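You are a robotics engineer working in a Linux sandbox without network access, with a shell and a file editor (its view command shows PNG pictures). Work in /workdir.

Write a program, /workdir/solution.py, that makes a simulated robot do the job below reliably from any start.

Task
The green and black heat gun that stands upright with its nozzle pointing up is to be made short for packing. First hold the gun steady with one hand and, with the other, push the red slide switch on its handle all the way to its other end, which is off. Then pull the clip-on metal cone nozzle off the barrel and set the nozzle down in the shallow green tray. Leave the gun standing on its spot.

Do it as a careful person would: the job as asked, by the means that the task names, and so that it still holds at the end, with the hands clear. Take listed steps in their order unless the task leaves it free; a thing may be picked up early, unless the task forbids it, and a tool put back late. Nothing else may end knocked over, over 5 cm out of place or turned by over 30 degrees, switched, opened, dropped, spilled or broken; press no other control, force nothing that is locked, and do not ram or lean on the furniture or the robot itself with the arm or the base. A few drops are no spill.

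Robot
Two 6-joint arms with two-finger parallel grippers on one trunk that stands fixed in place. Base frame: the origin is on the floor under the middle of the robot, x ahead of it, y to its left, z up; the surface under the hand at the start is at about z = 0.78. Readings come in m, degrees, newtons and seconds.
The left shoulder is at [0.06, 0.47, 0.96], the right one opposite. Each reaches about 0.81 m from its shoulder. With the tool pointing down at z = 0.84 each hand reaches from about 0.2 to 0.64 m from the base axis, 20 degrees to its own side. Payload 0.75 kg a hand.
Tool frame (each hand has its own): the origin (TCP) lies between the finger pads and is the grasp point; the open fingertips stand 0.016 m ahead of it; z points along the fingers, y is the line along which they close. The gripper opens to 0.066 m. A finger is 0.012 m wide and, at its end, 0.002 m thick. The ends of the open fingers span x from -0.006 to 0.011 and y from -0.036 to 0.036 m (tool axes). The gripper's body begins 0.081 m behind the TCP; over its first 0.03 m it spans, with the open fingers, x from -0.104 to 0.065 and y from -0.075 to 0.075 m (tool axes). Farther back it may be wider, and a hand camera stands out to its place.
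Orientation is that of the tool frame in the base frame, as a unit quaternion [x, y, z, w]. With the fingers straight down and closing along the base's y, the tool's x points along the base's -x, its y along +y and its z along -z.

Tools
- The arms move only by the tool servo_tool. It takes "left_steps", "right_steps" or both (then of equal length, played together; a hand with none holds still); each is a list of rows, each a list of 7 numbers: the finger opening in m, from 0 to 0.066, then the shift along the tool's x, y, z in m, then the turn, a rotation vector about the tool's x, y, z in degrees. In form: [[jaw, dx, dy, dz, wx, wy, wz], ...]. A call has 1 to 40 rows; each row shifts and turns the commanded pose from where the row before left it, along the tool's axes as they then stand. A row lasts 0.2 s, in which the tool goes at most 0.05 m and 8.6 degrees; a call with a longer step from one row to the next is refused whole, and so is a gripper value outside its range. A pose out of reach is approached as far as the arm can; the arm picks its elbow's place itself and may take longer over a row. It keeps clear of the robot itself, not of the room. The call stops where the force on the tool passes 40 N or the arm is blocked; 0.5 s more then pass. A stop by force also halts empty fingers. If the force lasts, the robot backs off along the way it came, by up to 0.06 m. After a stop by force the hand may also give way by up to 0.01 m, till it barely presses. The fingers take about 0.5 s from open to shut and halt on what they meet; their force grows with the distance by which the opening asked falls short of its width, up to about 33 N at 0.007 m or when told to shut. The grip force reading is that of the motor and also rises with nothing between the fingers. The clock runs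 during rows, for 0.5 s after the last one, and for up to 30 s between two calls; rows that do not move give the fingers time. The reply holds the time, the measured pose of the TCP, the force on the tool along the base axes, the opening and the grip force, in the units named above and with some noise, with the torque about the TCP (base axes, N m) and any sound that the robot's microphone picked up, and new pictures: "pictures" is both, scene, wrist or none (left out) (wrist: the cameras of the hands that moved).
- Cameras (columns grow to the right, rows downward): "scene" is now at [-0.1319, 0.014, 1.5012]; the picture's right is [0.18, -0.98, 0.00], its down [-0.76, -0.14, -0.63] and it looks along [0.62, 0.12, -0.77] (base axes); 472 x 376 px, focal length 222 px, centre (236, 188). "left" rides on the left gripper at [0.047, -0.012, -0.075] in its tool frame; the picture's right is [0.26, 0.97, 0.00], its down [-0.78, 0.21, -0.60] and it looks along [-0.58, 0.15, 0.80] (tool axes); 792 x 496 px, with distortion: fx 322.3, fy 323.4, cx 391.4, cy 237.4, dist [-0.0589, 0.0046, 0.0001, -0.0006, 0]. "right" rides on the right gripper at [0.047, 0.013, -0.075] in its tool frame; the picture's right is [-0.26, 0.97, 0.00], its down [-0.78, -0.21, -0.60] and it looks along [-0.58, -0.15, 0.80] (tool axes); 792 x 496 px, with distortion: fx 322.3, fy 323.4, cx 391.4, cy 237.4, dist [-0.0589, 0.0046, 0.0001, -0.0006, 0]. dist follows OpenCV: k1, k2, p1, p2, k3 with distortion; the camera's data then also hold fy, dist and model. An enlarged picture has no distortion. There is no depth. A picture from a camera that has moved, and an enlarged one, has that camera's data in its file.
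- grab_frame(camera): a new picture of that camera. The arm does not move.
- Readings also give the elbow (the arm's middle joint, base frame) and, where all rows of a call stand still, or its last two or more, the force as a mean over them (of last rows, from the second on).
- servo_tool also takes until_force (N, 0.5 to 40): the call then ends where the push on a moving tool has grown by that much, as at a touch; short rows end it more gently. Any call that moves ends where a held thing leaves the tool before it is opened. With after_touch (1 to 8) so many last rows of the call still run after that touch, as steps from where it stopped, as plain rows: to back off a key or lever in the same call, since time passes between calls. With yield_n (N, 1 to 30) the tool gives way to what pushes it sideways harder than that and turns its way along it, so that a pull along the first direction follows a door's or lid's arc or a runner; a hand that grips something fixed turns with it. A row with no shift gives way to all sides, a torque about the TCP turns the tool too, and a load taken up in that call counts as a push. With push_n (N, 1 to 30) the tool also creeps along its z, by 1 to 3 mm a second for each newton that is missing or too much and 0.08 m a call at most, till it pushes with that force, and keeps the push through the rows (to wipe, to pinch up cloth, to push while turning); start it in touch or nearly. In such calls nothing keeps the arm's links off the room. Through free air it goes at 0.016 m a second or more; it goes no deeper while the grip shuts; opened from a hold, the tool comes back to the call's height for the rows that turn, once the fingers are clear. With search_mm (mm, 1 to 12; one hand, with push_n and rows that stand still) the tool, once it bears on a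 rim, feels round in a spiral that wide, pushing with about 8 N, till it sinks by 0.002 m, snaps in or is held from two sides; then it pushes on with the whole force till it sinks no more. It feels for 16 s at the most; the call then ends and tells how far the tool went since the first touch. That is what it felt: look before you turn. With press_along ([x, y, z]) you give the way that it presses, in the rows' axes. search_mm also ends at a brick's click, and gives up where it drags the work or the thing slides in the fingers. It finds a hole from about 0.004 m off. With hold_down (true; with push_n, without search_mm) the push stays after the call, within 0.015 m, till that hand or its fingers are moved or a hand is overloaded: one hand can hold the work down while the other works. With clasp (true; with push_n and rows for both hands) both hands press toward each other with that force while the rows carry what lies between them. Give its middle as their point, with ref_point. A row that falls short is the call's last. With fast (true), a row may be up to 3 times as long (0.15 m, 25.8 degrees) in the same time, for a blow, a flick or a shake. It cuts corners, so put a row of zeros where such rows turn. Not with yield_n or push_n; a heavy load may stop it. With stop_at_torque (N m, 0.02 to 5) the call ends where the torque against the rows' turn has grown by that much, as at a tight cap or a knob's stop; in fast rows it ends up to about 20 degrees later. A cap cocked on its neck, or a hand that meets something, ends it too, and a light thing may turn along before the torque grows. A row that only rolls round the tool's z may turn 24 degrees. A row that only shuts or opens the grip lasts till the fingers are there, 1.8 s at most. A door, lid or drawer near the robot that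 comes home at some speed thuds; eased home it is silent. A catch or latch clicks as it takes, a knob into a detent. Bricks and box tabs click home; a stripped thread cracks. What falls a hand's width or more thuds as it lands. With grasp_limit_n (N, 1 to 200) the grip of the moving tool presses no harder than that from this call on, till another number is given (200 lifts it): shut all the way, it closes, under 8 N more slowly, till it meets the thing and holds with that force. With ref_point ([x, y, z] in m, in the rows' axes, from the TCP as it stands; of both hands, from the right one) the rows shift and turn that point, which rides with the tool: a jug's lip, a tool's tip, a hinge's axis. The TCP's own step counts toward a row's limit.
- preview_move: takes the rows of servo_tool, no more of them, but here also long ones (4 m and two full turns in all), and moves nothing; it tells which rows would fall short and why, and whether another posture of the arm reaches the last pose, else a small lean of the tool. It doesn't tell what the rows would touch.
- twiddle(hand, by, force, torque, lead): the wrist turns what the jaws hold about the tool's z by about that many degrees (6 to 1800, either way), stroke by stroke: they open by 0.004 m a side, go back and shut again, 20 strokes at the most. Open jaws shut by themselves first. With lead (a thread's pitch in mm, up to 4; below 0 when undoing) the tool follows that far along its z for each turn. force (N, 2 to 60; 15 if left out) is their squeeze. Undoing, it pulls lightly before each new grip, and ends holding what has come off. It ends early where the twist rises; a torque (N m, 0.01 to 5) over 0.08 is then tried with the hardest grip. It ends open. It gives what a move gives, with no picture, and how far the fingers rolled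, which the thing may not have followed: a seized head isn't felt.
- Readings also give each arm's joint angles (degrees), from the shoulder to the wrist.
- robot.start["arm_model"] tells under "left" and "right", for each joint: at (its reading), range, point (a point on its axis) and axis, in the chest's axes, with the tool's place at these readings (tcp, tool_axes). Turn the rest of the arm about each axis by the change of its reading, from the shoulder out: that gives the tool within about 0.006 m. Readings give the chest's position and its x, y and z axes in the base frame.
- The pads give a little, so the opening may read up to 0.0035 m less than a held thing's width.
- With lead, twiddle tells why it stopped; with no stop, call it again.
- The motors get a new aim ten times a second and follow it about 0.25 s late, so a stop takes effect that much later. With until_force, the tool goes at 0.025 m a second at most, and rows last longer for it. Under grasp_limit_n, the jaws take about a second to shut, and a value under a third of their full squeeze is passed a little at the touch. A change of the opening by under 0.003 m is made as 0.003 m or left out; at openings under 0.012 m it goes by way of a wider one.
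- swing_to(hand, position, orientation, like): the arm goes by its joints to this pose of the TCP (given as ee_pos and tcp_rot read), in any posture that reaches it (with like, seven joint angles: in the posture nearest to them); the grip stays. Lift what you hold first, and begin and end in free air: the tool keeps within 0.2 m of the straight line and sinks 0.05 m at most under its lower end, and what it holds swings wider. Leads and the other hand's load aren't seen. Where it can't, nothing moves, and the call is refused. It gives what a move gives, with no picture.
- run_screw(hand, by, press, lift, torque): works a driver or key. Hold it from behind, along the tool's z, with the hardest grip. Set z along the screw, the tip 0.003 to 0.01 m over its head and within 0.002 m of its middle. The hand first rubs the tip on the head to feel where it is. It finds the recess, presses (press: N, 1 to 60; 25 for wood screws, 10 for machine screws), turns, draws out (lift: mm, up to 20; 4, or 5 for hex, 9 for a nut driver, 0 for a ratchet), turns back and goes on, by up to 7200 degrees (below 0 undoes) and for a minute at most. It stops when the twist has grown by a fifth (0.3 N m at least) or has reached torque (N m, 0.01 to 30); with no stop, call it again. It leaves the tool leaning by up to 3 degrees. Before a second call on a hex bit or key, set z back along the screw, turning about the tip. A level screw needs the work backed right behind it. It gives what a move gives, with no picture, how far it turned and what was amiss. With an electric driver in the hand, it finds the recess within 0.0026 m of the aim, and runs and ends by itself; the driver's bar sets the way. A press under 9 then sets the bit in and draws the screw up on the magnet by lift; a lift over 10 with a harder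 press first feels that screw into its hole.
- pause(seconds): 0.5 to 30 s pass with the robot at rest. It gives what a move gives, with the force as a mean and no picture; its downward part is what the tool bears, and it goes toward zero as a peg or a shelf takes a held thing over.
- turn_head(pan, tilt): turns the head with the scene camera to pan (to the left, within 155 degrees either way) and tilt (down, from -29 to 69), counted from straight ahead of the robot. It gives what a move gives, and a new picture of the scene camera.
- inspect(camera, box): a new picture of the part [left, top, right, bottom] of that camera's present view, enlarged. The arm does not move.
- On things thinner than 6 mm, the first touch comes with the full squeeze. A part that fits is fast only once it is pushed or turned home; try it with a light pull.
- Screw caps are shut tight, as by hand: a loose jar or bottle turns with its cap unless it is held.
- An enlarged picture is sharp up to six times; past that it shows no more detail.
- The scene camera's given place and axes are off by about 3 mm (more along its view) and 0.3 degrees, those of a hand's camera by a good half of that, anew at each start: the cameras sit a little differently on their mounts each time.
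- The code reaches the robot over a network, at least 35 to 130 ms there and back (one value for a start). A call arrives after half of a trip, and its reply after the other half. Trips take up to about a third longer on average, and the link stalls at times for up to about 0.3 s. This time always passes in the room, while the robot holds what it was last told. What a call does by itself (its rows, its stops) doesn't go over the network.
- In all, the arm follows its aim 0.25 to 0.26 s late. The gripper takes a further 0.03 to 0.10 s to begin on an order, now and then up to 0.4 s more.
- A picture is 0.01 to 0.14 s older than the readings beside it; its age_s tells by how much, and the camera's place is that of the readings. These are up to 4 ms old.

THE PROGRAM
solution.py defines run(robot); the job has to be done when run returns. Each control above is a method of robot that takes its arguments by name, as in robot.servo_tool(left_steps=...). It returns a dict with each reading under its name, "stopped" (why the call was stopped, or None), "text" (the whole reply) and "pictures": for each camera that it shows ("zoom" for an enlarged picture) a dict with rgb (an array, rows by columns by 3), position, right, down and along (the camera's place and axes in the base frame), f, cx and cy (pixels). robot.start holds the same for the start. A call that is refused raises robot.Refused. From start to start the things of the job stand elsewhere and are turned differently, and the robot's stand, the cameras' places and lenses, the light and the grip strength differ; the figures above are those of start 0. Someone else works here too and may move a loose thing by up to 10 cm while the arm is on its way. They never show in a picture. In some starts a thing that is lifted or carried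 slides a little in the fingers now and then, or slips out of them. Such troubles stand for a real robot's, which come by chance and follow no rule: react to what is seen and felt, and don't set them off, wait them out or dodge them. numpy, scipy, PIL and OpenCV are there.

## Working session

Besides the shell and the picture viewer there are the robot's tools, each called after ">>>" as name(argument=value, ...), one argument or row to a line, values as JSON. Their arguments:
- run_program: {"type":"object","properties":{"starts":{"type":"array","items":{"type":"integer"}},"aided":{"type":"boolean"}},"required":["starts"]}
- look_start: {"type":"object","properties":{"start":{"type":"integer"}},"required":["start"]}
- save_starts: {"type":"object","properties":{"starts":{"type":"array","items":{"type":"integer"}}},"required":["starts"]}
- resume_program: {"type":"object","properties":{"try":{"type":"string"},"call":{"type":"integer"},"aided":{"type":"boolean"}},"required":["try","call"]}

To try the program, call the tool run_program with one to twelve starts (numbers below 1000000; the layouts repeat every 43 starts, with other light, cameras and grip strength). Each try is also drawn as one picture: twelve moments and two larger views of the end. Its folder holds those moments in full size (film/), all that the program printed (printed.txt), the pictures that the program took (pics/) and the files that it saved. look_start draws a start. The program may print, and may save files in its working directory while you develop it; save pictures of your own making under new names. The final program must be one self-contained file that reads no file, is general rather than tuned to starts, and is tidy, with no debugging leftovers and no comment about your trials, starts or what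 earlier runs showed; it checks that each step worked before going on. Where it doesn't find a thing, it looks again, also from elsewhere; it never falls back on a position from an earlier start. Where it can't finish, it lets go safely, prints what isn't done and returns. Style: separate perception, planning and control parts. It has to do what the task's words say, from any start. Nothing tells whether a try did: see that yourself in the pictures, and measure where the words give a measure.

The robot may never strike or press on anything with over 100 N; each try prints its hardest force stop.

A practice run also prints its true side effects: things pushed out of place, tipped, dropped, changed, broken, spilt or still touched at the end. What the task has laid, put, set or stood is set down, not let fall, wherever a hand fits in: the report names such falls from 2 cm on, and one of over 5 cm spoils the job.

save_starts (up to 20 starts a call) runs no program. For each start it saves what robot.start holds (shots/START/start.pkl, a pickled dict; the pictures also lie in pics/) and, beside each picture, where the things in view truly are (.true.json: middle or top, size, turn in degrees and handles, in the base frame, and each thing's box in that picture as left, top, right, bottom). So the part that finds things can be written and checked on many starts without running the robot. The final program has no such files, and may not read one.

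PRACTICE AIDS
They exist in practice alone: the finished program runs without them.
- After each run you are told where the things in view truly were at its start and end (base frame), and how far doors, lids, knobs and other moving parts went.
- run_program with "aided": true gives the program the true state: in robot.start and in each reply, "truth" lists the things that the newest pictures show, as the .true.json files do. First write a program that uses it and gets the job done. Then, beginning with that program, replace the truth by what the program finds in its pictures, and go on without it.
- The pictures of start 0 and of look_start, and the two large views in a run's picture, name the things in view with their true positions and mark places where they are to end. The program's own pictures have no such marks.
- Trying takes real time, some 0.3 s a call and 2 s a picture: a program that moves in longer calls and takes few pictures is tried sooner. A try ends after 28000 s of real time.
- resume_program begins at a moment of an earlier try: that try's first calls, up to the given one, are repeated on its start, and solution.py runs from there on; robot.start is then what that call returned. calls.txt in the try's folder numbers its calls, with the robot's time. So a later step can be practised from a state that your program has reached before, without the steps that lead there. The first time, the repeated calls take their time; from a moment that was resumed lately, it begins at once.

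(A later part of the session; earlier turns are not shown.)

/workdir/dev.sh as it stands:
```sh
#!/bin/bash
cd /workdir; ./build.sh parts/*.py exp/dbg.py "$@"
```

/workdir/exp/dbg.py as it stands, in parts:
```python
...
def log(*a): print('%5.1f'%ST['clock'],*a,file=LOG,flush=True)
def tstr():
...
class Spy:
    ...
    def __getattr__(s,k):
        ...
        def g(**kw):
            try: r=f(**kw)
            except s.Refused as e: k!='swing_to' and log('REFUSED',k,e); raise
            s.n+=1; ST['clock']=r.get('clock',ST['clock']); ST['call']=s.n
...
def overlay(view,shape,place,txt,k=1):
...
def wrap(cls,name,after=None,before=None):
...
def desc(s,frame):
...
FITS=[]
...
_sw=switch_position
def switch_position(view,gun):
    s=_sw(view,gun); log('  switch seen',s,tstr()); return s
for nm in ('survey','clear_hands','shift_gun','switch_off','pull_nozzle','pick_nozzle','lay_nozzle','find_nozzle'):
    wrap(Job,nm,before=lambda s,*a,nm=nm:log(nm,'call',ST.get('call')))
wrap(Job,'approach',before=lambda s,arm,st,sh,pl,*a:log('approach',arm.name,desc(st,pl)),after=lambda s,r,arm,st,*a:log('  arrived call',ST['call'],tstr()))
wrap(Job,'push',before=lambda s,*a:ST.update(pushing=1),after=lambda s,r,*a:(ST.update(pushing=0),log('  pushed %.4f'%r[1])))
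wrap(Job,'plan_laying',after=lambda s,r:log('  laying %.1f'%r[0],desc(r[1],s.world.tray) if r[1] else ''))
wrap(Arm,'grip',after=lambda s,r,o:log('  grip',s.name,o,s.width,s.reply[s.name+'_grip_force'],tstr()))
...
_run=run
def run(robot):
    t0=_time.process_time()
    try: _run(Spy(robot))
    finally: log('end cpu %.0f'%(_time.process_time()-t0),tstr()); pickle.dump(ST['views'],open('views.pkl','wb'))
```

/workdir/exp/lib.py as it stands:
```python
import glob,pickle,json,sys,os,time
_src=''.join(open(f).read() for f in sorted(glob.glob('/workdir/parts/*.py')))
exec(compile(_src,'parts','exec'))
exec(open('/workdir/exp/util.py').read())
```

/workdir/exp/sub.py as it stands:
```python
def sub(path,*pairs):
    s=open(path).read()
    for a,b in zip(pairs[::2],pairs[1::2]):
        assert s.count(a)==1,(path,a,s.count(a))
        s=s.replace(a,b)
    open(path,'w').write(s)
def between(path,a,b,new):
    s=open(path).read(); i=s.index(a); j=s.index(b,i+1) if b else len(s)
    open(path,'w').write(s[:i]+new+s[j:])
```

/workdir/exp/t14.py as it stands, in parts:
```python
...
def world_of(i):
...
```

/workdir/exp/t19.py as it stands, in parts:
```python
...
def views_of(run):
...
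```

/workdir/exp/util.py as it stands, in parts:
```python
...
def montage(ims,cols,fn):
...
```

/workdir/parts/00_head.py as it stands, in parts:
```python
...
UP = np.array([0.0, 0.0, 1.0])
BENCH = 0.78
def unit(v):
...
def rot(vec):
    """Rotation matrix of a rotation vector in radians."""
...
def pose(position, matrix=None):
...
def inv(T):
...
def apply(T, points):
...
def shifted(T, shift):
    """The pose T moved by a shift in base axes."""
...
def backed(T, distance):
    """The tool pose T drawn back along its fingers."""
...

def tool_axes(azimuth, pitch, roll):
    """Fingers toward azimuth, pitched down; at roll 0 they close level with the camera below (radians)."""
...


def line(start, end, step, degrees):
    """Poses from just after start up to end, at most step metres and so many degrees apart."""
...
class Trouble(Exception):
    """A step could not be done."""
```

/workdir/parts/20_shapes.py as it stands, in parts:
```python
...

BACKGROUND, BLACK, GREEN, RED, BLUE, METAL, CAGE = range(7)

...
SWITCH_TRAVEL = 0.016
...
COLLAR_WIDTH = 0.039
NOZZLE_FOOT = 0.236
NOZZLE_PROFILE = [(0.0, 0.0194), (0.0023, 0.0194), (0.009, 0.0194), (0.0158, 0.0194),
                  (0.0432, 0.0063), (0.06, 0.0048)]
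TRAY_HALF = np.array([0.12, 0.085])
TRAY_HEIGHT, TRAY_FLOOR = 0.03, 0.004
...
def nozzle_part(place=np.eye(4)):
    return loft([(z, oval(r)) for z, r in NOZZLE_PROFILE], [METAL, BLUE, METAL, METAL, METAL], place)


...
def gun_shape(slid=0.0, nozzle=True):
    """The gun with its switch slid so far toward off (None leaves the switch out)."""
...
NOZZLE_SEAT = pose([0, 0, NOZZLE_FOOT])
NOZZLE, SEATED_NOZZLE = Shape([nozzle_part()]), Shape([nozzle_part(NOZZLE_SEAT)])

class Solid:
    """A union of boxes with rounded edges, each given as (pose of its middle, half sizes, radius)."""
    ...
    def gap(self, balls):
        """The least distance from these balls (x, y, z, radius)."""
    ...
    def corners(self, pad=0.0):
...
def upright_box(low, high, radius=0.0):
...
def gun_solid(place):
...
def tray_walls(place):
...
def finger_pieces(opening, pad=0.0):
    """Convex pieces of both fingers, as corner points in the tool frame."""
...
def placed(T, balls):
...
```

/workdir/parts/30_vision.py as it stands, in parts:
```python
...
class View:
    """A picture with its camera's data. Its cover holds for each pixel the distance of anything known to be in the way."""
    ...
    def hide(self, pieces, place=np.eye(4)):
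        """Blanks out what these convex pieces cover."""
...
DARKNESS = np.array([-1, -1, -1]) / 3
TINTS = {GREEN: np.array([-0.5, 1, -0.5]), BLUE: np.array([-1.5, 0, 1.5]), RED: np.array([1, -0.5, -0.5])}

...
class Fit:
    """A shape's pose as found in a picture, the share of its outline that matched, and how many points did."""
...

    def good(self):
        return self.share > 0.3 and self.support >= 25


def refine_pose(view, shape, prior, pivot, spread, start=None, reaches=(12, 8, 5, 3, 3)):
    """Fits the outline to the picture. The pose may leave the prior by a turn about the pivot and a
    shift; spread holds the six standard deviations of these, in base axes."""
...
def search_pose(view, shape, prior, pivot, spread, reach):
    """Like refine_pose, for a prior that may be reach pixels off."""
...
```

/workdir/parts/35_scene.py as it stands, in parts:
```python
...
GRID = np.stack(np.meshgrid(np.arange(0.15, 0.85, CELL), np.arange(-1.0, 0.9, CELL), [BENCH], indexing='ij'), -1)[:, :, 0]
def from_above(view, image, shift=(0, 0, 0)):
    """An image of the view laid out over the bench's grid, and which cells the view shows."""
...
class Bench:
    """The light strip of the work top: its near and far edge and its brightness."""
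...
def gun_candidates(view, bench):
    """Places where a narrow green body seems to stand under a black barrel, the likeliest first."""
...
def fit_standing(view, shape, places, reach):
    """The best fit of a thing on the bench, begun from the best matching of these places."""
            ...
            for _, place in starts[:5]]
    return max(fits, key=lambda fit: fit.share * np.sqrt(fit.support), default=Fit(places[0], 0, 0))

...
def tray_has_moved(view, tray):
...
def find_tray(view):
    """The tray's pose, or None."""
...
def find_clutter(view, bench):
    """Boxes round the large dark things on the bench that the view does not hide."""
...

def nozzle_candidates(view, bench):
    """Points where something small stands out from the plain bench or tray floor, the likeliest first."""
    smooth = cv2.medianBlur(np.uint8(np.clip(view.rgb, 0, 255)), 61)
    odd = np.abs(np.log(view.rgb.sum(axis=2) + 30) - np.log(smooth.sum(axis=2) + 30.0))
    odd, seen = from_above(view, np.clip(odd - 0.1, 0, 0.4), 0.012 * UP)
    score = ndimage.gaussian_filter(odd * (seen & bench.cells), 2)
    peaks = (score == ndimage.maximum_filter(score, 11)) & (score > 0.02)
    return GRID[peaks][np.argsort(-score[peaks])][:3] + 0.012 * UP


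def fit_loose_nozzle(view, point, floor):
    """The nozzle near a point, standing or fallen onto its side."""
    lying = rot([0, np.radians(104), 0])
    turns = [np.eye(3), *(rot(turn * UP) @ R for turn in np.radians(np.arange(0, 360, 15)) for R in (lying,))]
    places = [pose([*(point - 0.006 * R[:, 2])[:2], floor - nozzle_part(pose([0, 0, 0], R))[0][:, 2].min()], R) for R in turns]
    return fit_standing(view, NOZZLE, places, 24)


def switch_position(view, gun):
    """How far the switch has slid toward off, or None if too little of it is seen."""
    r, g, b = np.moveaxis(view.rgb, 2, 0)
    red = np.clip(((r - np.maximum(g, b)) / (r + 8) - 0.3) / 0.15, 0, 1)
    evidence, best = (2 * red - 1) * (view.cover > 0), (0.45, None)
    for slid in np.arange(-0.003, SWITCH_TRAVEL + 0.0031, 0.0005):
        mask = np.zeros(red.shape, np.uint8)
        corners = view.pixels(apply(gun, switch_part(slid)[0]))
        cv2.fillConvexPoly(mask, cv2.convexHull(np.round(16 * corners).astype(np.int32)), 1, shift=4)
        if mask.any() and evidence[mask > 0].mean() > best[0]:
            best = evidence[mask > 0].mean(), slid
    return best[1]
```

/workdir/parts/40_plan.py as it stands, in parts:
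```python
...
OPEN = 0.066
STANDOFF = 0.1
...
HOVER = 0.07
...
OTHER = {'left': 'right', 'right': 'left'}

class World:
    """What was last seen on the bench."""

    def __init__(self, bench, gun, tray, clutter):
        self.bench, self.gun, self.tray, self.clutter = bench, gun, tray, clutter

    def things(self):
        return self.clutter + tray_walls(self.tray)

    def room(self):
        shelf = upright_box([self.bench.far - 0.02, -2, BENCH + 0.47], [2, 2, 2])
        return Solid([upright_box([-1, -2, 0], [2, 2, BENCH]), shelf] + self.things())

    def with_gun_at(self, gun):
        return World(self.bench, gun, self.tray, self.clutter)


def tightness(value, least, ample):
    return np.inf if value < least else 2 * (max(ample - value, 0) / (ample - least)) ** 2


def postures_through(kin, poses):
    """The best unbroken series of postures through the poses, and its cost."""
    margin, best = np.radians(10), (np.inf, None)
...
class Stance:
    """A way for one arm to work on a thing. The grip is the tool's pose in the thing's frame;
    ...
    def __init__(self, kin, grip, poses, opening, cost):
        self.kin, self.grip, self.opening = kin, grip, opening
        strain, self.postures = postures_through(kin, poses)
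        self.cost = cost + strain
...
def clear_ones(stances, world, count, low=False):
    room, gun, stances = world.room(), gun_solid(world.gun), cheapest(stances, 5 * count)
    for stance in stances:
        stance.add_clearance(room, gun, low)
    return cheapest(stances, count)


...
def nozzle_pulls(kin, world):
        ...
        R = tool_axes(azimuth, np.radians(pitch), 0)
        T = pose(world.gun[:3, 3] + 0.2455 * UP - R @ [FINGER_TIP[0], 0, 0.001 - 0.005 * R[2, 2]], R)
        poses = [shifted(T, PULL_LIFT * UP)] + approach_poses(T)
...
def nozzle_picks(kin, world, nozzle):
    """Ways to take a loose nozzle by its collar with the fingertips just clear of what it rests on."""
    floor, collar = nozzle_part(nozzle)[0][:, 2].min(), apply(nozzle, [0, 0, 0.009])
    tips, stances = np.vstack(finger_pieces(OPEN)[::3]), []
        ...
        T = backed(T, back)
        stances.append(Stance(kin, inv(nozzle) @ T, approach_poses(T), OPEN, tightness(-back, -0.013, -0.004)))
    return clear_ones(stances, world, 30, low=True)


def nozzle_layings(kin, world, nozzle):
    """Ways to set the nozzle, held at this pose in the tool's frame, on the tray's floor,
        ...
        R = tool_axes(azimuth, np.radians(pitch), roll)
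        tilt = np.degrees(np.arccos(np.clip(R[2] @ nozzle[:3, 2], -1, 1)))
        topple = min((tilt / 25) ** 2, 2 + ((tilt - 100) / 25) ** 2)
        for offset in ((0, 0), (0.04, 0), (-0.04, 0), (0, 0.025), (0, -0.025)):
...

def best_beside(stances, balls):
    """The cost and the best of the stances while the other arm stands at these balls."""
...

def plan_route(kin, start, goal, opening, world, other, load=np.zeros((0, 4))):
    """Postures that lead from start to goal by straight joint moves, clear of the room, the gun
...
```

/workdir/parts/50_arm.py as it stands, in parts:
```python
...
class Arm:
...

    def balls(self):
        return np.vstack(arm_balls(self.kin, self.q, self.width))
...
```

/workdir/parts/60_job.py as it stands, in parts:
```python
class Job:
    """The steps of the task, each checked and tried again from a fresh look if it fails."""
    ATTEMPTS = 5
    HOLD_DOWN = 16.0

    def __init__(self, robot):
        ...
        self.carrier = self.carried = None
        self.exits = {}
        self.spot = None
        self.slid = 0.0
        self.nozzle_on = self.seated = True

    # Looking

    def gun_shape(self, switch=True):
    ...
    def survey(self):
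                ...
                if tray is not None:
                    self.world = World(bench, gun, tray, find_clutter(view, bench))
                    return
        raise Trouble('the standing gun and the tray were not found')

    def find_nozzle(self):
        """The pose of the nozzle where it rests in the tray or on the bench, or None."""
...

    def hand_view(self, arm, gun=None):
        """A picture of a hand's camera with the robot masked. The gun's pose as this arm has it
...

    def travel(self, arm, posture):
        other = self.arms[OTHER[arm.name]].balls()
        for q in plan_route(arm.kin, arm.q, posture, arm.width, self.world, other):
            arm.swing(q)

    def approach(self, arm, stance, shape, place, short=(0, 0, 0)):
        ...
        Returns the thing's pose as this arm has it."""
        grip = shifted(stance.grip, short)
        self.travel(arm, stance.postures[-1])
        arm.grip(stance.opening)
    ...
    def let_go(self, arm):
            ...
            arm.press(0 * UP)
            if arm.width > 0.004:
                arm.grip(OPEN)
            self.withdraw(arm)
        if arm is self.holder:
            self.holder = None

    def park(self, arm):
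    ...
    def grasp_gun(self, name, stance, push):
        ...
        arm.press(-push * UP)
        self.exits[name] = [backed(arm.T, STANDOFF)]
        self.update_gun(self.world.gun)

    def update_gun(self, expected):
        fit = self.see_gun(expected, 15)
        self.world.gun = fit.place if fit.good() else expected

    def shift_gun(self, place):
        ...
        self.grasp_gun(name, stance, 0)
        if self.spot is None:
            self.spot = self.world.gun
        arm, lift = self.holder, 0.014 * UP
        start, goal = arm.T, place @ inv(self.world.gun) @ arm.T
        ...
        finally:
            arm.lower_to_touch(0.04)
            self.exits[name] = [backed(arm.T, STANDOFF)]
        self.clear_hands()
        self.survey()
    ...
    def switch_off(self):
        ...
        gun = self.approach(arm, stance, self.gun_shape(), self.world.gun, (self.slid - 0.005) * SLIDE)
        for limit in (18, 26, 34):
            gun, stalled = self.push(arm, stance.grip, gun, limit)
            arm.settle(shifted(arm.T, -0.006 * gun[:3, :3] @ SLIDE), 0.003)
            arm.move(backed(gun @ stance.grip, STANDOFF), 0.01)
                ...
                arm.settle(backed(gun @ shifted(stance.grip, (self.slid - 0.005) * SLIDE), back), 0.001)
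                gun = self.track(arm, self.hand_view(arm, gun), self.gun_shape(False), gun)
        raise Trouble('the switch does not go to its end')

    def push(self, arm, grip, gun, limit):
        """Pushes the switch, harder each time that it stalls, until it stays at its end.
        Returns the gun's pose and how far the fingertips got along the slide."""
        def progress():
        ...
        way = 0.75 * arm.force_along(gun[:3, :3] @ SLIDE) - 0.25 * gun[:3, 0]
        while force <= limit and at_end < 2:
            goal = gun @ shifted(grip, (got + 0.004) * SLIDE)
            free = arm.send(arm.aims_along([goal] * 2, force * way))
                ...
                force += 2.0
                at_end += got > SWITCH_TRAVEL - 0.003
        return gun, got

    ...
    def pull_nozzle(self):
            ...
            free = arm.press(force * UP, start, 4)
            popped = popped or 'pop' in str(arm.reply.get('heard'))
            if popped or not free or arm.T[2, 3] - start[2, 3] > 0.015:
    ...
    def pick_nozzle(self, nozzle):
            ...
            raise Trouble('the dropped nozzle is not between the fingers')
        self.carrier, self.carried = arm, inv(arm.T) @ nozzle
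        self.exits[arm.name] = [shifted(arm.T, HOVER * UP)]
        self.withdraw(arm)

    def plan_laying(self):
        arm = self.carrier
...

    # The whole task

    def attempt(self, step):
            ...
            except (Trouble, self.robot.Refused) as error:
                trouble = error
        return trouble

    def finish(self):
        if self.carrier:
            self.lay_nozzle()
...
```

```bash
cd /workdir; cp -r parts parts_ctx3; python3 - <<'E'
exec(open('exp/sub.py').read())
P='parts/35_scene.py'
between(P,'def nozzle_candidates','def switch_position','''def nozzle_candidates(view, bench):
    """Points where something small and dark stands out from the bench or the tray's floor, the likeliest first."""
    light = np.log(view.rgb.max(axis=2) + 15)
    dip = cv2.morphologyEx(light, cv2.MORPH_BLACKHAT, cv2.getStructuringElement(cv2.MORPH_ELLIPSE, (41, 41)))
    dip, seen = from_above(view, cv2.blur(np.clip(dip - 0.25, 0, 1), (5, 5)), 0.012 * UP)
    score = ndimage.gaussian_filter(dip * (seen & bench.cells), 2)
    peaks = (score == ndimage.maximum_filter(score, 11)) & (score > 0.004)
    return GRID[peaks][np.argsort(-score[peaks])][:3] + 0.012 * UP


def fit_loose_nozzle(view, point, floor):
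    """The nozzle near a point, standing or fallen onto its side."""
    fits = []
    for tilt, turns in ((0, [0]), (NOZZLE_LYING, np.radians(np.arange(0, 360, 15)))):
        axes = [rot(turn * UP) @ rot([0, tilt, 0]) for turn in turns]
        height = floor - nozzle_part(pose([0, 0, 0], axes[0]))[0][:, 2].min()
        fits.append(fit_standing(view, NOZZLE, [pose([*(point - 0.01 * R[:, 2])[:2], height], R) for R in axes], 48))
    return max(fits, key=Fit.merit)


def fit_held_nozzle(view, tool, held):
    """The nozzle in the fingers, between which it may have swivelled from the way it was held."""
    pivot = apply(held, COLLAR)
    turns = [pose(pivot - R @ pivot, R) for R in (rot([0, angle, 0]) for angle in np.radians(np.arange(-48, 49, 12)))]
    return max((refine_pose(view, NOZZLE, tool @ turn @ held, apply(tool, pivot), [0.1] * 3 + [0.003] * 3, None, (20, 14, 8, 5, 3, 3))
                for turn in turns), key=Fit.merit)


''')
sub(P,"return max(fits, key=lambda fit: fit.share * np.sqrt(fit.support), default=Fit(places[0], 0, 0))","return max(fits, key=Fit.merit, default=Fit(places[0], 0, 0))")
sub('parts/30_vision.py',"""        return self.share > 0.3 and self.support >= 25
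""","""        return self.share > 0.3 and self.support >= 25

    def merit(self):
        return self.share * np.sqrt(self.support)
""")
sub('parts/20_shapes.py',"NOZZLE_FOOT = 0.236\n","COLLAR = np.array([0.0, 0.0, 0.0095])\nNOZZLE_FOOT = 0.236\nNOZZLE_LYING = np.radians(108.5)\n")

P='parts/40_plan.py'
between(P,'class World:','def tightness','''class World:
    """What was last seen on the bench, and the tool poses at which something has gone wrong."""

    def __init__(self, bench, gun, tray, clutter, failures):
        self.bench, self.gun, self.tray, self.clutter, self.failures = bench, gun, tray, clutter, failures

    def things(self):
        return self.clutter + tray_walls(self.tray)

    def room(self):
        shelf = upright_box([self.bench.far - 0.02, -2, BENCH + 0.47], [2, 2, 2])
        return Solid([upright_box([-1, -2, 0], [2, 2, BENCH]), shelf] + self.things())

    def with_gun_at(self, gun):
        return World(self.bench, gun, self.tray, self.clutter, self.failures)

    def doubt(self, T):
        """The cost of trying again much what has failed before."""
        return sum(np.exp(-np.sum((T - other)[:3, :3] ** 2) / 0.5 - np.sum((T - other)[:3, 3] ** 2) / 0.05 ** 2)
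                   for other in self.failures)


''')
sub(P,"""        self.kin, self.grip, self.opening = kin, grip, opening
""","""        self.kin, self.grip, self.opening, self.T = kin, grip, opening, poses[0]
""","""    room, gun, stances = world.room(), gun_solid(world.gun), cheapest(stances, 5 * count)
""","""    for stance in stances:
        stance.cost += world.doubt(stance.T)
    room, gun, stances = world.room(), gun_solid(world.gun), cheapest(stances, 5 * count)
""","""pose(world.gun[:3, 3] + 0.2455 * UP - R""","""pose(apply(world.gun @ NOZZLE_SEAT, COLLAR) - R""",
"""    floor, collar = nozzle_part(nozzle)[0][:, 2].min(), apply(nozzle, [0, 0, 0.009])""","""    floor, collar = nozzle_part(nozzle)[0][:, 2].min(), apply(nozzle, COLLAR)""",
"""        stances.append(Stance(kin, inv(nozzle) @ T, approach_poses(T), OPEN, tightness(-back, -0.013, -0.004)))
""","""        axis = R.T @ nozzle[:3, 2]
        lean = np.degrees(np.arctan2(axis[0], -axis[2]))
        cost = tightness(-back, -0.013, -0.004) + tilt_cost(lean - np.clip(lean, -50, 35))
        stances.append(Stance(kin, inv(nozzle) @ T, approach_poses(T), OPEN, cost))
""")
between(P,'def nozzle_layings','def best_beside','''def tilt_cost(degrees):
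    return (degrees / 22) ** 2


def nozzle_layings(kin, world, nozzle, spots):
    """Ways to stand the nozzle, held at this pose in the tool's frame, at one of the spots (point, cost).
    It may come down tilted, for it swivels upright between the fingers as it is pressed down."""
    tips, collar, stances = np.vstack(finger_pieces(COLLAR_WIDTH)[::3]), apply(nozzle, COLLAR), []
    for point, cost in spots:
        for azimuth, pitch, roll in itertools.product(headings_from(kin, point, 75), range(40, 91, 5), (0, np.pi)):
            R = tool_axes(azimuth, np.radians(pitch), roll)
            tilt = np.degrees(np.arccos(np.clip(R[2] @ nozzle[:3, 2], -1, 1)))
            T = pose(point - R @ collar + max(COLLAR[2], ((collar - tips) @ R[2]).max()) * UP, R)
            stances.append(Stance(kin, T, [shifted(T, up * UP) for up in (0, HOVER / 2, HOVER)],
                                  COLLAR_WIDTH, cost + tilt_cost(tilt)))
    return clear_ones(stances, world, 150, low=True)


def tray_spots(world):
    return [(apply(world.tray, [x, y, TRAY_FLOOR]), 0.6 * np.hypot(x / 0.12, y / 0.085))
            for x in (-0.05, 0, 0.05) for y in (-0.025, 0, 0.025)]


def bench_spots(world):
    """Free spots on the bench, those in the middle between the arms first."""
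    things = Solid(world.things() + gun_solid(world.gun).boxes)
    points = [np.array([x, y, BENCH]) for x in np.linspace(world.bench.near + 0.07, world.bench.far - 0.07, 3)
              for y in np.arange(-0.3, 0.31, 0.06)]
    return [(point, 10 * abs(point[1])) for point in points if things.gap(np.array([[*point, 0.05]])) > 0
            and not in_tray(world.tray, point)]


def in_tray(tray, point):
    return bool(np.all(np.abs(apply(inv(tray), point)[:2]) < TRAY_HALF - 0.01))


''')

P='parts/60_job.py'
sub(P,"""    ATTEMPTS = 5
""","""    ATTEMPTS = 7
""","""        self.exits = {}
        self.spot = None
        self.slid = 0.0
        self.nozzle_on = self.seated = True
""","""        self.exits = {}
        self.failures, self.trying = [], None
        self.spot = None
        self.slid, self.switch_force = 0.0, np.inf
        self.nozzle_on = self.seated = True
        self.set_down = False
""","""                    self.world = World(bench, gun, tray, find_clutter(view, bench))
                    return
""","""                    self.note_gun(gun)
                    self.world = World(bench, gun, tray, find_clutter(view, bench), self.failures)
                    return
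""","""    def travel(self, arm, posture):
        other = self.arms[OTHER[arm.name]].balls()
        for q in plan_route(arm.kin, arm.q, posture, arm.width, self.world, other):
""","""    def travel(self, arm, posture):
        other = self.arms[OTHER[arm.name]].balls()
        load = placed(self.carried, NOZZLE_BALLS) if arm is self.carrier else NOZZLE_BALLS[:0]
        for q in plan_route(arm.kin, arm.q, posture, arm.width, self.world, other, load):
""","""        grip = shifted(stance.grip, short)
""","""        grip, self.trying = shifted(stance.grip, short), stance.T
""","""            if arm.width > 0.004:
                arm.grip(OPEN)
            self.withdraw(arm)
""","""            if arm.width > 0.004:
                arm.grip(OPEN)
            if arm is self.holder:
                self.exits[arm.name] = [backed(arm.T, STANDOFF)]
            self.withdraw(arm)
""","""        self.exits[name] = [backed(arm.T, STANDOFF)]
        self.update_gun(self.world.gun)

    def update_gun(self, expected):
        fit = self.see_gun(expected, 15)
        self.world.gun = fit.place if fit.good() else expected
""","""        fit = self.see_gun(self.world.gun, 15)
        if fit.good():
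            self.note_gun(fit.place)
            self.world.gun = fit.place
        self.touched = True
""","""        if self.spot is None:
            self.spot = self.world.gun
        arm, lift""","""        arm, lift""","""            arm.lower_to_touch(0.04)
            self.exits[name] = [backed(arm.T, STANDOFF)]
""","""            arm.lower_to_touch(0.04)
""","""        self.spot = None
""","""        self.spot, self.touched = None, False
""")
sub('parts/40_plan.py',"def plan_route(kin, start, goal, opening, world, other, load=np.zeros((0, 4))):","def plan_route(kin, start, goal, opening, world, other, load):")
sub('parts/20_shapes.py',"NOZZLE, SEATED_NOZZLE = ","NOZZLE_BALLS = np.array([(0, 0, 0.01, 0.021), (0, 0, 0.05, 0.012)])\nNOZZLE, SEATED_NOZZLE = ")
between(P,"    def find_nozzle","    def hand_view",'''    def note_gun(self, gun):
        """Keeps track of the gun's spot, which goes along when someone else moves the gun."""
        if self.spot is None:
            self.spot = gun
        elif not self.touched and distance_between(gun, self.world.gun) > 0.025:
            self.spot = gun @ inv(self.world.gun) @ self.spot
        self.touched = False

    def nozzle_is_on_gun(self):
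        gun = self.world.gun
        view = self.zoom(apply(gun @ NOZZLE_SEAT, 0.02 * UP), 0.1)
        fit = search_pose(view, SEATED_NOZZLE, gun, apply(gun @ NOZZLE_SEAT, COLLAR), [0.05] * 3 + [0.002, 0.002, 0.01], 30)
        return fit.share > 0.45 and fit.good()

    def find_nozzle(self):
        """The pose of the nozzle where it rests in the tray or on the bench."""
        world = self.world
        strip = [np.array([(world.bench.near + world.bench.far) / 2, y, BENCH]) for y in np.arange(-0.6, 0.8, 0.32)]
        for middle in [world.tray[:3, 3]] + sorted(strip, key=lambda point: abs(point[1] - world.gun[1, 3])):
            view = self.zoom(middle, 0.17)
            view.hide(Solid(gun_solid(world.gun).boxes + world.things()).corners(0.006))
            for point in nozzle_candidates(view, world.bench):
                fit = fit_loose_nozzle(self.zoom(point, 0.1), point, BENCH + TRAY_FLOOR * in_tray(world.tray, point))
                if fit.good():
                    return fit.place
        raise Trouble('the nozzle is not in sight')

    def see_carried(self):
        """Updates how the nozzle sits in the fingers and returns its tilt in degrees."""
        arm = self.carrier
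        fit = fit_held_nozzle(self.hand_view(arm), arm.T, self.carried)
        if fit.good():
            self.carried = inv(arm.T) @ fit.place
        return tilt_of(arm.T @ self.carried)

''')
sub('parts/00_head.py','def tool_axes','''def tilt_of(T):
    """By how many degrees a pose's z leans from the vertical."""
    return np.degrees(np.arccos(np.clip(T[2, 2], -1, 1)))


def distance_between(one, other):
    """How far two poses of the gun differ, at its barrel or half way along its handle."""
    return np.linalg.norm((one - other) @ [[0, 0.08], [0, 0], [0, 0], [1, 1]], axis=0).max()


def tool_axes''')
sub('parts/40_plan.py',"""            tilt = np.degrees(np.arccos(np.clip(R[2] @ nozzle[:3, 2], -1, 1)))
            T = pose(point""","""            T = pose(point""","cost + tilt_cost(tilt)))","cost + tilt_cost(tilt_of(T @ nozzle))))")
sub(P,"""        for limit in (18, 26, 34):
            gun, stalled = self.push(arm, stance.grip, gun, limit)
""","""        for extra in (6, 10, 14):
            gun, stalled = self.push(arm, stance.grip, gun, extra)
""","""    def push(self, arm, grip, gun, limit):
        \"\"\"Pushes the switch, harder each time that it stalls, until it stays at its end.
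        Returns""","""    def push(self, arm, grip, gun, extra):
        \"\"\"Pushes the switch, harder each time that it stalls, until it stays at its end. Once it has
        clicked, the force stays within so many newtons of what that took.
        Returns""","""        while force <= limit and at_end < 2:
""","""        while force <= min(self.switch_force + extra, 20 + extra) and at_end < 2:
""","""            gun = self.track(arm, self.hand_view(arm, gun), self.gun_shape(False), gun)
            before, got = got, progress()
""","""            if arm.heard('click') and self.switch_force == np.inf:
                self.switch_force = force + 2
            view = self.hand_view(arm, gun)
            gun = self.track(arm, view, self.gun_shape(False), gun)
            before, got = got, progress()
""","""                at_end += got > SWITCH_TRAVEL - 0.003
""","""                at_end += max(got, switch_position(view, gun) or 0) > SWITCH_TRAVEL - 0.0025
""","popped = popped or 'pop' in str(arm.reply.get('heard'))","popped = arm.heard('pop')")
sub('parts/50_arm.py',"    def balls(self):","""    def heard(self, sound):
        return sound in str(self.reply.get('heard'))

    def balls(self):""")
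between(P,"    def plan_laying","    # The whole task",'''    def plan_laying(self, spots):
        arm = self.carrier
        return best_beside(nozzle_layings(arm.kin, self.world, self.carried, spots), self.arms[OTHER[arm.name]].balls())

    def lay_nozzle(self):
        """Stands the nozzle in the tray or, if this arm cannot, on the bench for the other one."""
        arm = self.carrier
        self.see_carried()
        cost, stance = self.plan_laying(tray_spots(self.world))
        if self.holder and cost > 5:
            other = self.holder
            self.let_go(other)
            self.park(other)
            cost, stance = self.plan_laying(tray_spots(self.world))
        if cost == np.inf:
            cost, stance = self.plan_laying(bench_spots(self.world))
        if cost == np.inf:
            raise Trouble('there is no place for the nozzle in reach')
        self.trying, planned = stance.T, tilt_of(stance.T @ self.carried)
        self.travel(arm, stance.postures[-1])
        view = self.look()
        view.hide(gun_solid(self.world.gun).corners(0.01))
        if tray_has_moved(view, self.world.tray):
            raise Trouble('the tray has been moved')
        if self.see_carried() > max(planned + 10, 30):
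            return
        self.exits[arm.name] = [shifted(stance.T, HOVER * UP)]
        arm.settle(shifted(stance.T, 0.04 * UP), 0.004)
        if not arm.lower_to_touch(0.075):
            raise Trouble('the nozzle does not come to rest')
        self.stand_up()
        self.carrier, self.set_down = None, True
        arm.press(0 * UP)
        arm.grip(OPEN)
        self.exits[arm.name] = [shifted(arm.T, HOVER * UP)]
        self.clear_hands()

    def stand_up(self):
        """Draws the hand along with the nozzle's rim on the ground until the nozzle has swivelled upright."""
        arm = self.carrier
        for _ in range(6):
            if self.see_carried() < 15:
                return
            lean = unit((arm.T @ self.carried)[:3, 2] * [1, 1, 0])
            arm.send(arm.aims_along(line(arm.T, shifted(arm.T, -0.006 * lean - 0.002 * UP), 0.003, 5), -4 * UP))

    def nozzle_to_tray(self):
        for _ in range(2 * self.ATTEMPTS):
            if self.carrier:
                self.lay_nozzle()
            elif self.nozzle_on:
                self.pull_nozzle()
            else:
                self.clear_hands()
                self.survey()
                self.nozzle_on = not self.set_down and self.nozzle_is_on_gun()
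                if not self.nozzle_on:
                    nozzle = self.find_nozzle()
                    if self.set_down and in_tray(self.world.tray, nozzle[:3, 3]) and tilt_of(nozzle) < 20:
                        return
                    self.pick_nozzle(nozzle)
        raise Trouble('the nozzle does not stay standing in the tray')

    def return_gun(self):
        """Stands the gun back on its spot if it has left it."""
        self.survey()
        for tolerance in (0.022, 0.015, 0.025):
            if distance_between(self.world.gun, self.spot) < tolerance:
                return
            self.shift_gun(self.spot)
        if distance_between(self.world.gun, self.spot) > 0.025:
            raise Trouble('the gun does not come to rest on its spot')

''')
sub(P,"""        self.carrier, self.carried = arm, inv(arm.T) @ nozzle
""","""        self.carrier, self.carried, self.set_down = arm, inv(arm.T) @ nozzle, False
""","""                trouble = error
""","""                trouble = error
                if self.trying is not None:
                    self.failures.append(self.trying)
                    self.trying = None
""")
E
python3 - <<'E'
exec(open('/workdir/exp/sub.py').read())
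P='/workdir/exp/dbg.py'
sub(P,"wrap(Job,'plan_laying',after=lambda s,r:log('  laying %.1f'%r[0],desc(r[1],s.world.tray) if r[1] else ''))",
"""wrap(Job,'plan_laying',after=lambda s,r,sp:log('  laying %.1f'%r[0],desc(r[1],np.eye(4)) if r[1] else '',r[1] and apply(inv(s.world.tray),r[1].T[:3,3])))
_fh=fit_held_nozzle
def fit_held_nozzle(view,tool,held):
    f=_fh(view,tool,held); n=overlay(view,NOZZLE,f.place,'held %.2f %d'%(f.share,f.support)); h=inv(tool)@f.place
    log('  held ov',n,'%.2f'%f.share,f.support,'tilt %.0f'%tilt_of(f.place),np.round(1000*apply(h,COLLAR),1),'z %.4f'%tool[2,3],tstr()); return f
wrap(Job,'nozzle_is_on_gun',after=lambda s,r:log('  on gun',r,[('%.2f'%f.share,f.support) for f in FITS[-3:]]))
def plain(job):
    d={k:v for k,v in job.__dict__.items() if k not in('robot','arms','kins','scene','world','holder','carrier')}
    w=job.world
    return dict(d=d,holder=job.holder and job.holder.name,carrier=job.carrier and job.carrier.name,world=w and (w.bench.__dict__,w.gun,w.tray,w.clutter),
        arms={n:(a.jaw,a.aim,a.bias) for n,a in job.arms.items()})
def restore(robot,s):
    job=Job(robot); job.__dict__.update(s['d'])
    job.holder=job.arms.get(s['holder']); job.carrier=job.arms.get(s['carrier'])
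    for n,a in job.arms.items(): a.jaw,a.aim,a.bias=s['arms'][n]
    b=Bench.__new__(Bench); b.__dict__.update(s['world'][0]); job.world=World(b,*s['world'][1:],job.failures); job.look(); return job
STATES={}
def checkpoint(job,*a):
    STATES[ST.get('call')]=pickle.dumps(plain(job)); pickle.dump(STATES,open('states.pkl','wb'))
for nm in ('switch_off','pull_nozzle','pick_nozzle','lay_nozzle','find_nozzle','return_gun'): wrap(Job,nm,before=checkpoint)""",
"except s.Refused as e: k!='swing_to' and log('REFUSED',k,e); raise","except s.Refused as e: k!='swing_to' and log('REFUSED',k,e); raise",
"'lay_nozzle','find_nozzle'):\n    wrap","'lay_nozzle','find_nozzle','return_gun'):\n    wrap",
"s=_sw(view,gun); log('  switch seen',s,tstr()); return s","s=_sw(view,gun); log('  switch seen',s and round(s,4),tstr()); return s",
"""    try: _run(Spy(robot))""","""    try: (globals().get('experiment') or _run)(Spy(robot))""")
E
cat > res.sh <<'E'
#!/bin/bash
# res.sh RUN CALL experiment.py : dev build that restores the job's state at a checkpoint (STATE) and runs experiment(robot)
cd /workdir; python3 - "$1" "$2" <<'P' > /tmp/state.py
import sys,pickle,base64,zlib
s=pickle.load(open(f'runs/{sys.argv[1]}/states.pkl','rb'))[int(sys.argv[2])]
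print('import base64,zlib\nSTATE=pickle.loads(zlib.decompress(base64.b64decode(%r)))'%base64.b64encode(zlib.compress(s)).decode())
P
./dev.sh /tmp/state.py $3
E
chmod +x res.sh; ./dev.sh; cat exp/t14.py
```

```text
exec(open('exp/lib.py').read())
def world_of(i):
    s=pickle.load(open(f'shots/{i}/start.pkl','rb')); tr=json.load(open(f'shots/{i}/pics/000_scene.true.json'))['things']
    v=View(s['pictures']['scene']); G=gun_truth({'truth':tr}); b=Bench(v); T=truth_of({'truth':tr})['passed trayT']
    kins={n:Kinematics(s['arm_model'][n],np.array(s['chest position'])) for n in('left','right')}
    v.hide(gun_solid(G).corners(0.006))
    return kins,World(b,G,standing(*T['top'][:2],np.radians(T['yaw'])),find_clutter(v,b))
def desc(s,frame):
    if s is None: return 'None'
    R=(frame@s.grip)[:3,:3]; az=heading(R[:,2]); p=np.arcsin(-R[2,2]); R0=tool_axes(az,p,0); roll=np.arctan2(R[:,0]@R0[:,1],R[:,0]@R0[:,0])
    return '%.1f(az%.0f p%.0f r%.0f q5 %.0f)'%(s.cost,np.degrees(az),np.degrees(p),np.degrees(roll),np.degrees(s.postures[0][4]))
if __name__=='__main__':
  t0=time.time(); print(len(push_grips()),time.time()-t0)
  for i in map(int,sys.argv[1:]):
    kins,w=world_of(i); t0=time.time()
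    cost,name,hold=plan_hold(kins,w,[switch_pushes,nozzle_pulls]); t1=time.time()
    print(i,'hdir %.0f'%np.degrees(heading(w.gun[:,0])),'cost %.1f'%cost,name,end=' ')
    if cost<np.inf:
        c,p=best_beside(switch_pushes(kins[OTHER[name]],w),np.vstack(hold.balls[0])); print(desc(hold,w.gun),'push %.1f'%c,desc(p,w.gun),end=' ')
        c2,n2,h2=plan_hold(kins,w,[nozzle_pulls]); c,p=best_beside(nozzle_pulls(kins[OTHER[n2]],w),np.vstack(h2.balls[0])); print('|',n2,'pull %.1f'%c,desc(p,w.gun),end=' ')
        c,l=best_beside(nozzle_layings(kins[OTHER[n2]],w,inv(p.grip)@pose([0,0,NOZZLE_FOOT])),np.vstack(h2.balls[0])); print('lay',desc(l,w.tray),end=' ')
    print('%.1fs'%(t1-t0),flush=True)
```

```bash
cd /workdir; python3 - <<'E'
exec(open('exp/sub.py').read())
sub('exp/t14.py',"find_clutter(v,b))","find_clutter(v,b),[])","inv(p.grip)@pose([0,0,NOZZLE_FOOT])),np.vstack(h2.balls[0])); print('lay',desc(l,w.tray),end=' ')","inv(p.grip)@pose([0,0,NOZZLE_FOOT]),tray_spots(w)),np.vstack(h2.balls[0])); print('lay',desc(l,np.eye(4)),np.round(apply(inv(w.tray),l.T[:3,3])[:2],2) if l else '',end=' ')")
E
(python3 exp/t14.py 1 5 6 10 18 21 | cut -d'|' -f2 > /tmp/a.txt &  python3 exp/t14.py 19 22 25 27 30 0 | cut -d'|' -f2 > /tmp/b.txt; wait); cat /tmp/a.txt /tmp/b.txt
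cat > exp/t27.py <<'E'
exec(open('exp/t19.py').read().split("if __name__")[0])
import re
ims=[]
for run,z in [('024_start5','156'),('024_start4','185'),('023_start0','286'),('024_start14',None)]:
    scenes=sorted(glob.glob(f'runs/{run}/pics/*_scene.png')); zooms=sorted(glob.glob(f'runs/{run}/pics/*_zoom.png'))
    if z is None: z=[os.path.basename(p)[:3] for p in zooms if int(os.path.basename(p)[:3])>330][1]
    sc=[p for p in scenes if os.path.basename(p)[:3]<z][-1]
    v=View(load(sc)); b=Bench(v); gun=gun_candidates(v,b)[0]; v.hide(gun_solid(pose(gun)).corners(0.01)[:4]); tray=find_tray(v)
    view=View(load(f'runs/{run}/pics/{z}_zoom.png')); view.hide(Solid(gun_solid(pose(gun)).boxes[:4]+tray_walls(tray)).corners(0.006))
    pts=nozzle_candidates(view,b); print(run,z,pts.round(3).tolist())
    for p in pts[:1]:
        f=fit_loose_nozzle(view,p,BENCH+TRAY_FLOOR); print('  %.2f'%f.share,f.support,apply(f.place,[0,0,.03]),tilt_of(f.place)); ims.append(overlay(view,NOZZLE,f.place))
montage(ims,2,'m1.png')
E
python3 exp/t27.py
```

```text
1018 1.035309076309204
 right pull 4.1 4.0(az-77 p-0 r0 q5 -22) lay 4.0(az-120 p40 r-0 q5 63) [-0.05 -0.03] 0.8s
 right pull 3.3 3.0(az-73 p-0 r0 q5 -23) lay 4.0(az27 p40 r0 q5 43) [0.05 0.03] 1.3s
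 right pull 1.9 1.5(az-92 p8 r0 q5 -41) lay 3.0(az24 p40 r-0 q5 53) [-0.05 -0.03] 1.5s
 right pull 3.8 3.5(az-73 p-0 r0 q5 -23) lay 4.1(az-83 p40 r-0 q5 45) [0.05 0.03] 1.2s
 right pull 2.7 2.2(az-78 p8 r-0 q5 40) lay 2.9(az-107 p40 r-0 q5 63) [-0.05  0.03] 1.4s
 left pull 0.1 0.1(az104 p40 r0 q5 78) lay None  0.8s
1018 1.056114673614502
 right pull 1.8 1.4(az-75 p8 r0 q5 -41) lay 2.9(az-87 p40 r0 q5 43) [-0.05 -0.03] 1.5s
 right pull 2.9 2.8(az-77 p-0 r0 q5 -24) lay 4.1(az-90 p40 r0 q5 42) [ 0.05 -0.03] 1.4s
 right pull 1.6 1.4(az-71 p-0 r0 q5 -28) lay 4.2(az20 p40 r-0 q5 54) [0.05 0.03] 1.2s
 right pull 1.8 1.4(az-94 p8 r0 q5 -41) lay 2.8(az5 p40 r-0 q5 -37) [ 0.05 -0.03] 1.1s
 left pull 0.1 0.1(az115 p40 r0 q5 79) lay None  1.0s
 right pull 0.9 0.6(az-78 p16 r-0 q5 40) lay 2.1(az31 p40 r0 q5 52) [0.05 0.03] 1.6s
024_start5 156 [[0.49, 0.31, 0.792], [0.62, 0.355, 0.792], [0.62, 0.16, 0.792]]
  0.58 37 [0.4478 0.3054 0.7981] 108.48951418102881
024_start4 185 [[0.335, 0.165, 0.792], [0.385, 0.18, 0.792], [0.33, 0.075, 0.792]]
  0.52 33 [0.3629 0.173  0.798 ] 108.48421858900014
023_start0 286 [[0.345, 0.22, 0.792], [0.395, 0.245, 0.792], [0.55, 0.085, 0.792]]
  0.52 33 [0.3665 0.2308 0.814 ] 0.007872149666140237
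024_start14 377 [[0.385, 0.17, 0.792], [0.565, 0.29, 0.792], [0.565, 0.175, 0.792]]
  0.41 24 [0.4071 0.1793 0.814 ] 0.006725031345324961
```

View /workdir/m1.png

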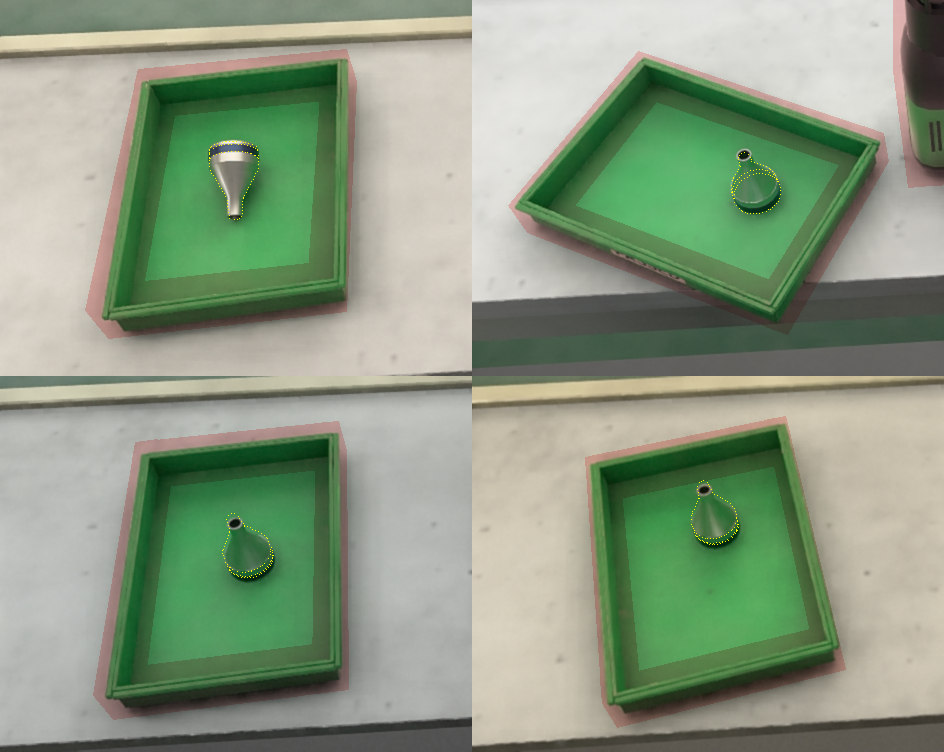

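```bash
cd /workdir; python3 - <<'E'
exec(open('exp/sub.py').read())
sub('parts/20_shapes.py',"BACKGROUND, BLACK, GREEN, RED, BLUE, METAL, CAGE = range(7)","BACKGROUND, BLACK, GREEN, RED, BLUE, METAL, CAGE, HOLE = range(8)",
"(0.0432, 0.0063), (0.06, 0.0048)]","(0.0432, 0.0063), (0.06, 0.0048), (0.06, 0.0039), (0.06, 0.001)]",
"[METAL, BLUE, METAL, METAL, METAL], place)","[METAL, BLUE] + [METAL] * 4 + [HOLE], place)")
sub('parts/30_vision.py',"BLUE: np.array([-1.5, 0, 1.5]), RED: np.array([1, -0.5, -0.5])}","RED: np.array([1, -0.5, -0.5]),\n         BLUE: np.array([-1.2, 0, 1.2]) + 0.7 * DARKNESS, HOLE: DARKNESS}")
E
python3 exp/t27.py; cat > /tmp/t.py <<'E'
exec(open('exp/t14.py').read().split("if __name__")[0])
for i in (21,30):
    kins,w=world_of(i); print(w.gun[:2,3],w.tray[:2,3],np.linalg.norm(w.tray[:2,3]-kins['right'].shoulder[:2]))
    c2,n2,h2=plan_hold(kins,w,[nozzle_pulls]); c,p=best_beside(nozzle_pulls(kins[OTHER[n2]],w),np.vstack(h2.balls[0]))
    L=nozzle_layings(kins[OTHER[n2]],w,inv(p.grip)@pose([0,0,NOZZLE_FOOT]),tray_spots(w)); print(len(L),[desc(l,np.eye(4)) for l in L[:2]])
E
python3 /tmp/t.py
```

```text
024_start5 156 [[0.49, 0.31, 0.792], [0.62, 0.355, 0.792], [0.62, 0.16, 0.792]]
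  0.67 46 [0.4479 0.3052 0.798 ] 108.49807776402515
024_start4 185 [[0.335, 0.165, 0.792], [0.385, 0.18, 0.792], [0.33, 0.075, 0.792]]
  0.83 59 [0.3511 0.1686 0.814 ] 0.025177023382846074
023_start0 286 [[0.345, 0.22, 0.792], [0.395, 0.245, 0.792], [0.55, 0.085, 0.792]]
  0.71 50 [0.3611 0.2283 0.8139] 0.018621052273415258
024_start14 377 [[0.385, 0.17, 0.792], [0.565, 0.29, 0.792], [0.565, 0.175, 0.792]]
  0.73 49 [0.4018 0.1778 0.8139] 0.02759479250571109
[ 0.347 -0.195] [0.395 0.121] 0.6792930221929266
96 ['1.7(az79 p55 r-0 q5 30)', '1.9(az64 p55 r0 q5 26)']
[ 0.271 -0.165] [0.358 0.071] 0.6176447198835265
150 ['1.0(az35 p55 r0 q5 31)', '1.0(az33 p55 r-0 q5 30)']
```

View /workdir/m1.png

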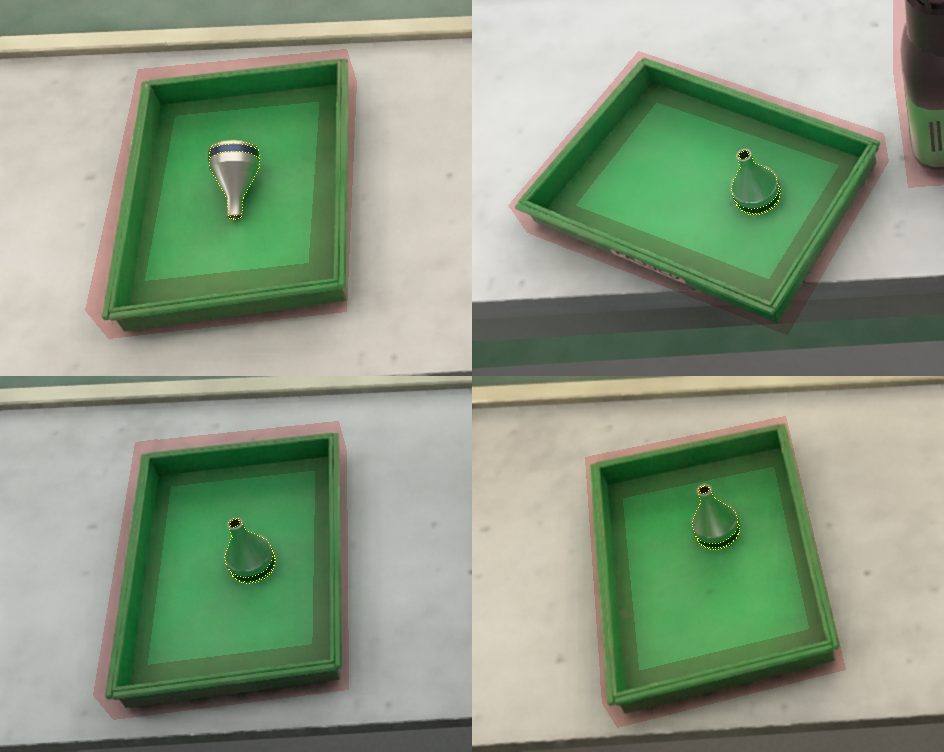

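```bash
cd /workdir; cat > /tmp/t.py <<'E'
exec(open('exp/t19.py').read().split("if __name__")[0])
for run in ['024_start4','024_start5','024_start14','023_start0']:
    out=[]
    for v,view in views_of(run):
        if abs(apply(inv(v['prior']),v['hand'][:3,3])[2]-0.28)<0.06 and v['name']=='left' and v['width']>0.05:
            piv=v['hand'][:3,3]
            f=search_pose(view,SEATED_NOZZLE,v['prior'],piv,[0.05]*3+[0.012]*3,75) if v['first'] else refine_pose(view,SEATED_NOZZLE,v['prior'],piv,[0.02]*3+[0.004]*3)
            c=[0,0,.244]; out.append('%d:%.2f/%d d%.1f'%(v['n'],f.share,f.support,1000*np.linalg.norm(apply(f.place,c)-apply(v['place'],c))))
    print(run,*out[:14])
E
python3 /tmp/t.py; python3 - <<'E'
exec(open('exp/sub.py').read())
sub('parts/30_vision.py',"""    def good(self):
        return self.share > 0.3 and self.support >= 25""","""    def good(self, share=0.3):
        return self.share > share and self.support >= 25""")
sub('parts/60_job.py',"return fit.share > 0.45 and fit.good()","return fit.good(0.45)","""                if fit.good():
                    return fit.place
        raise Trouble('the nozzle""","""                if fit.good(0.4):
                    return fit.place
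        raise Trouble('the nozzle""")
E
./dev.sh
```

```text
024_start4 33:0.60/75 d9.2 34:0.66/86 d3.6 35:0.66/103 d0.8 36:0.73/122 d0.2 37:0.77/150 d0.0
024_start5 29:0.74/72 d0.9 30:0.67/79 d0.2 31:0.62/86 d1.0 32:0.62/98 d1.0 33:0.53/99 d0.6 34:0.59/107 d0.3
024_start14 95:0.71/70 d0.6 96:0.69/84 d0.4 97:0.71/99 d0.6 98:0.67/104 d0.0 99:0.71/127 d0.4
023_start0 24:0.83/78 d1.5 25:0.73/88 d0.3 26:0.72/107 d2.4 27:0.76/134 d2.6 28:0.74/69 d13.5 29:0.38/48 d12.1 38:0.81/77 d10.6 39:0.35/42 d11.4 57:0.72/68 d0.7 58:0.80/96 d1.0 59:0.80/121 d0.4 60:0.59/103 d0.9
```

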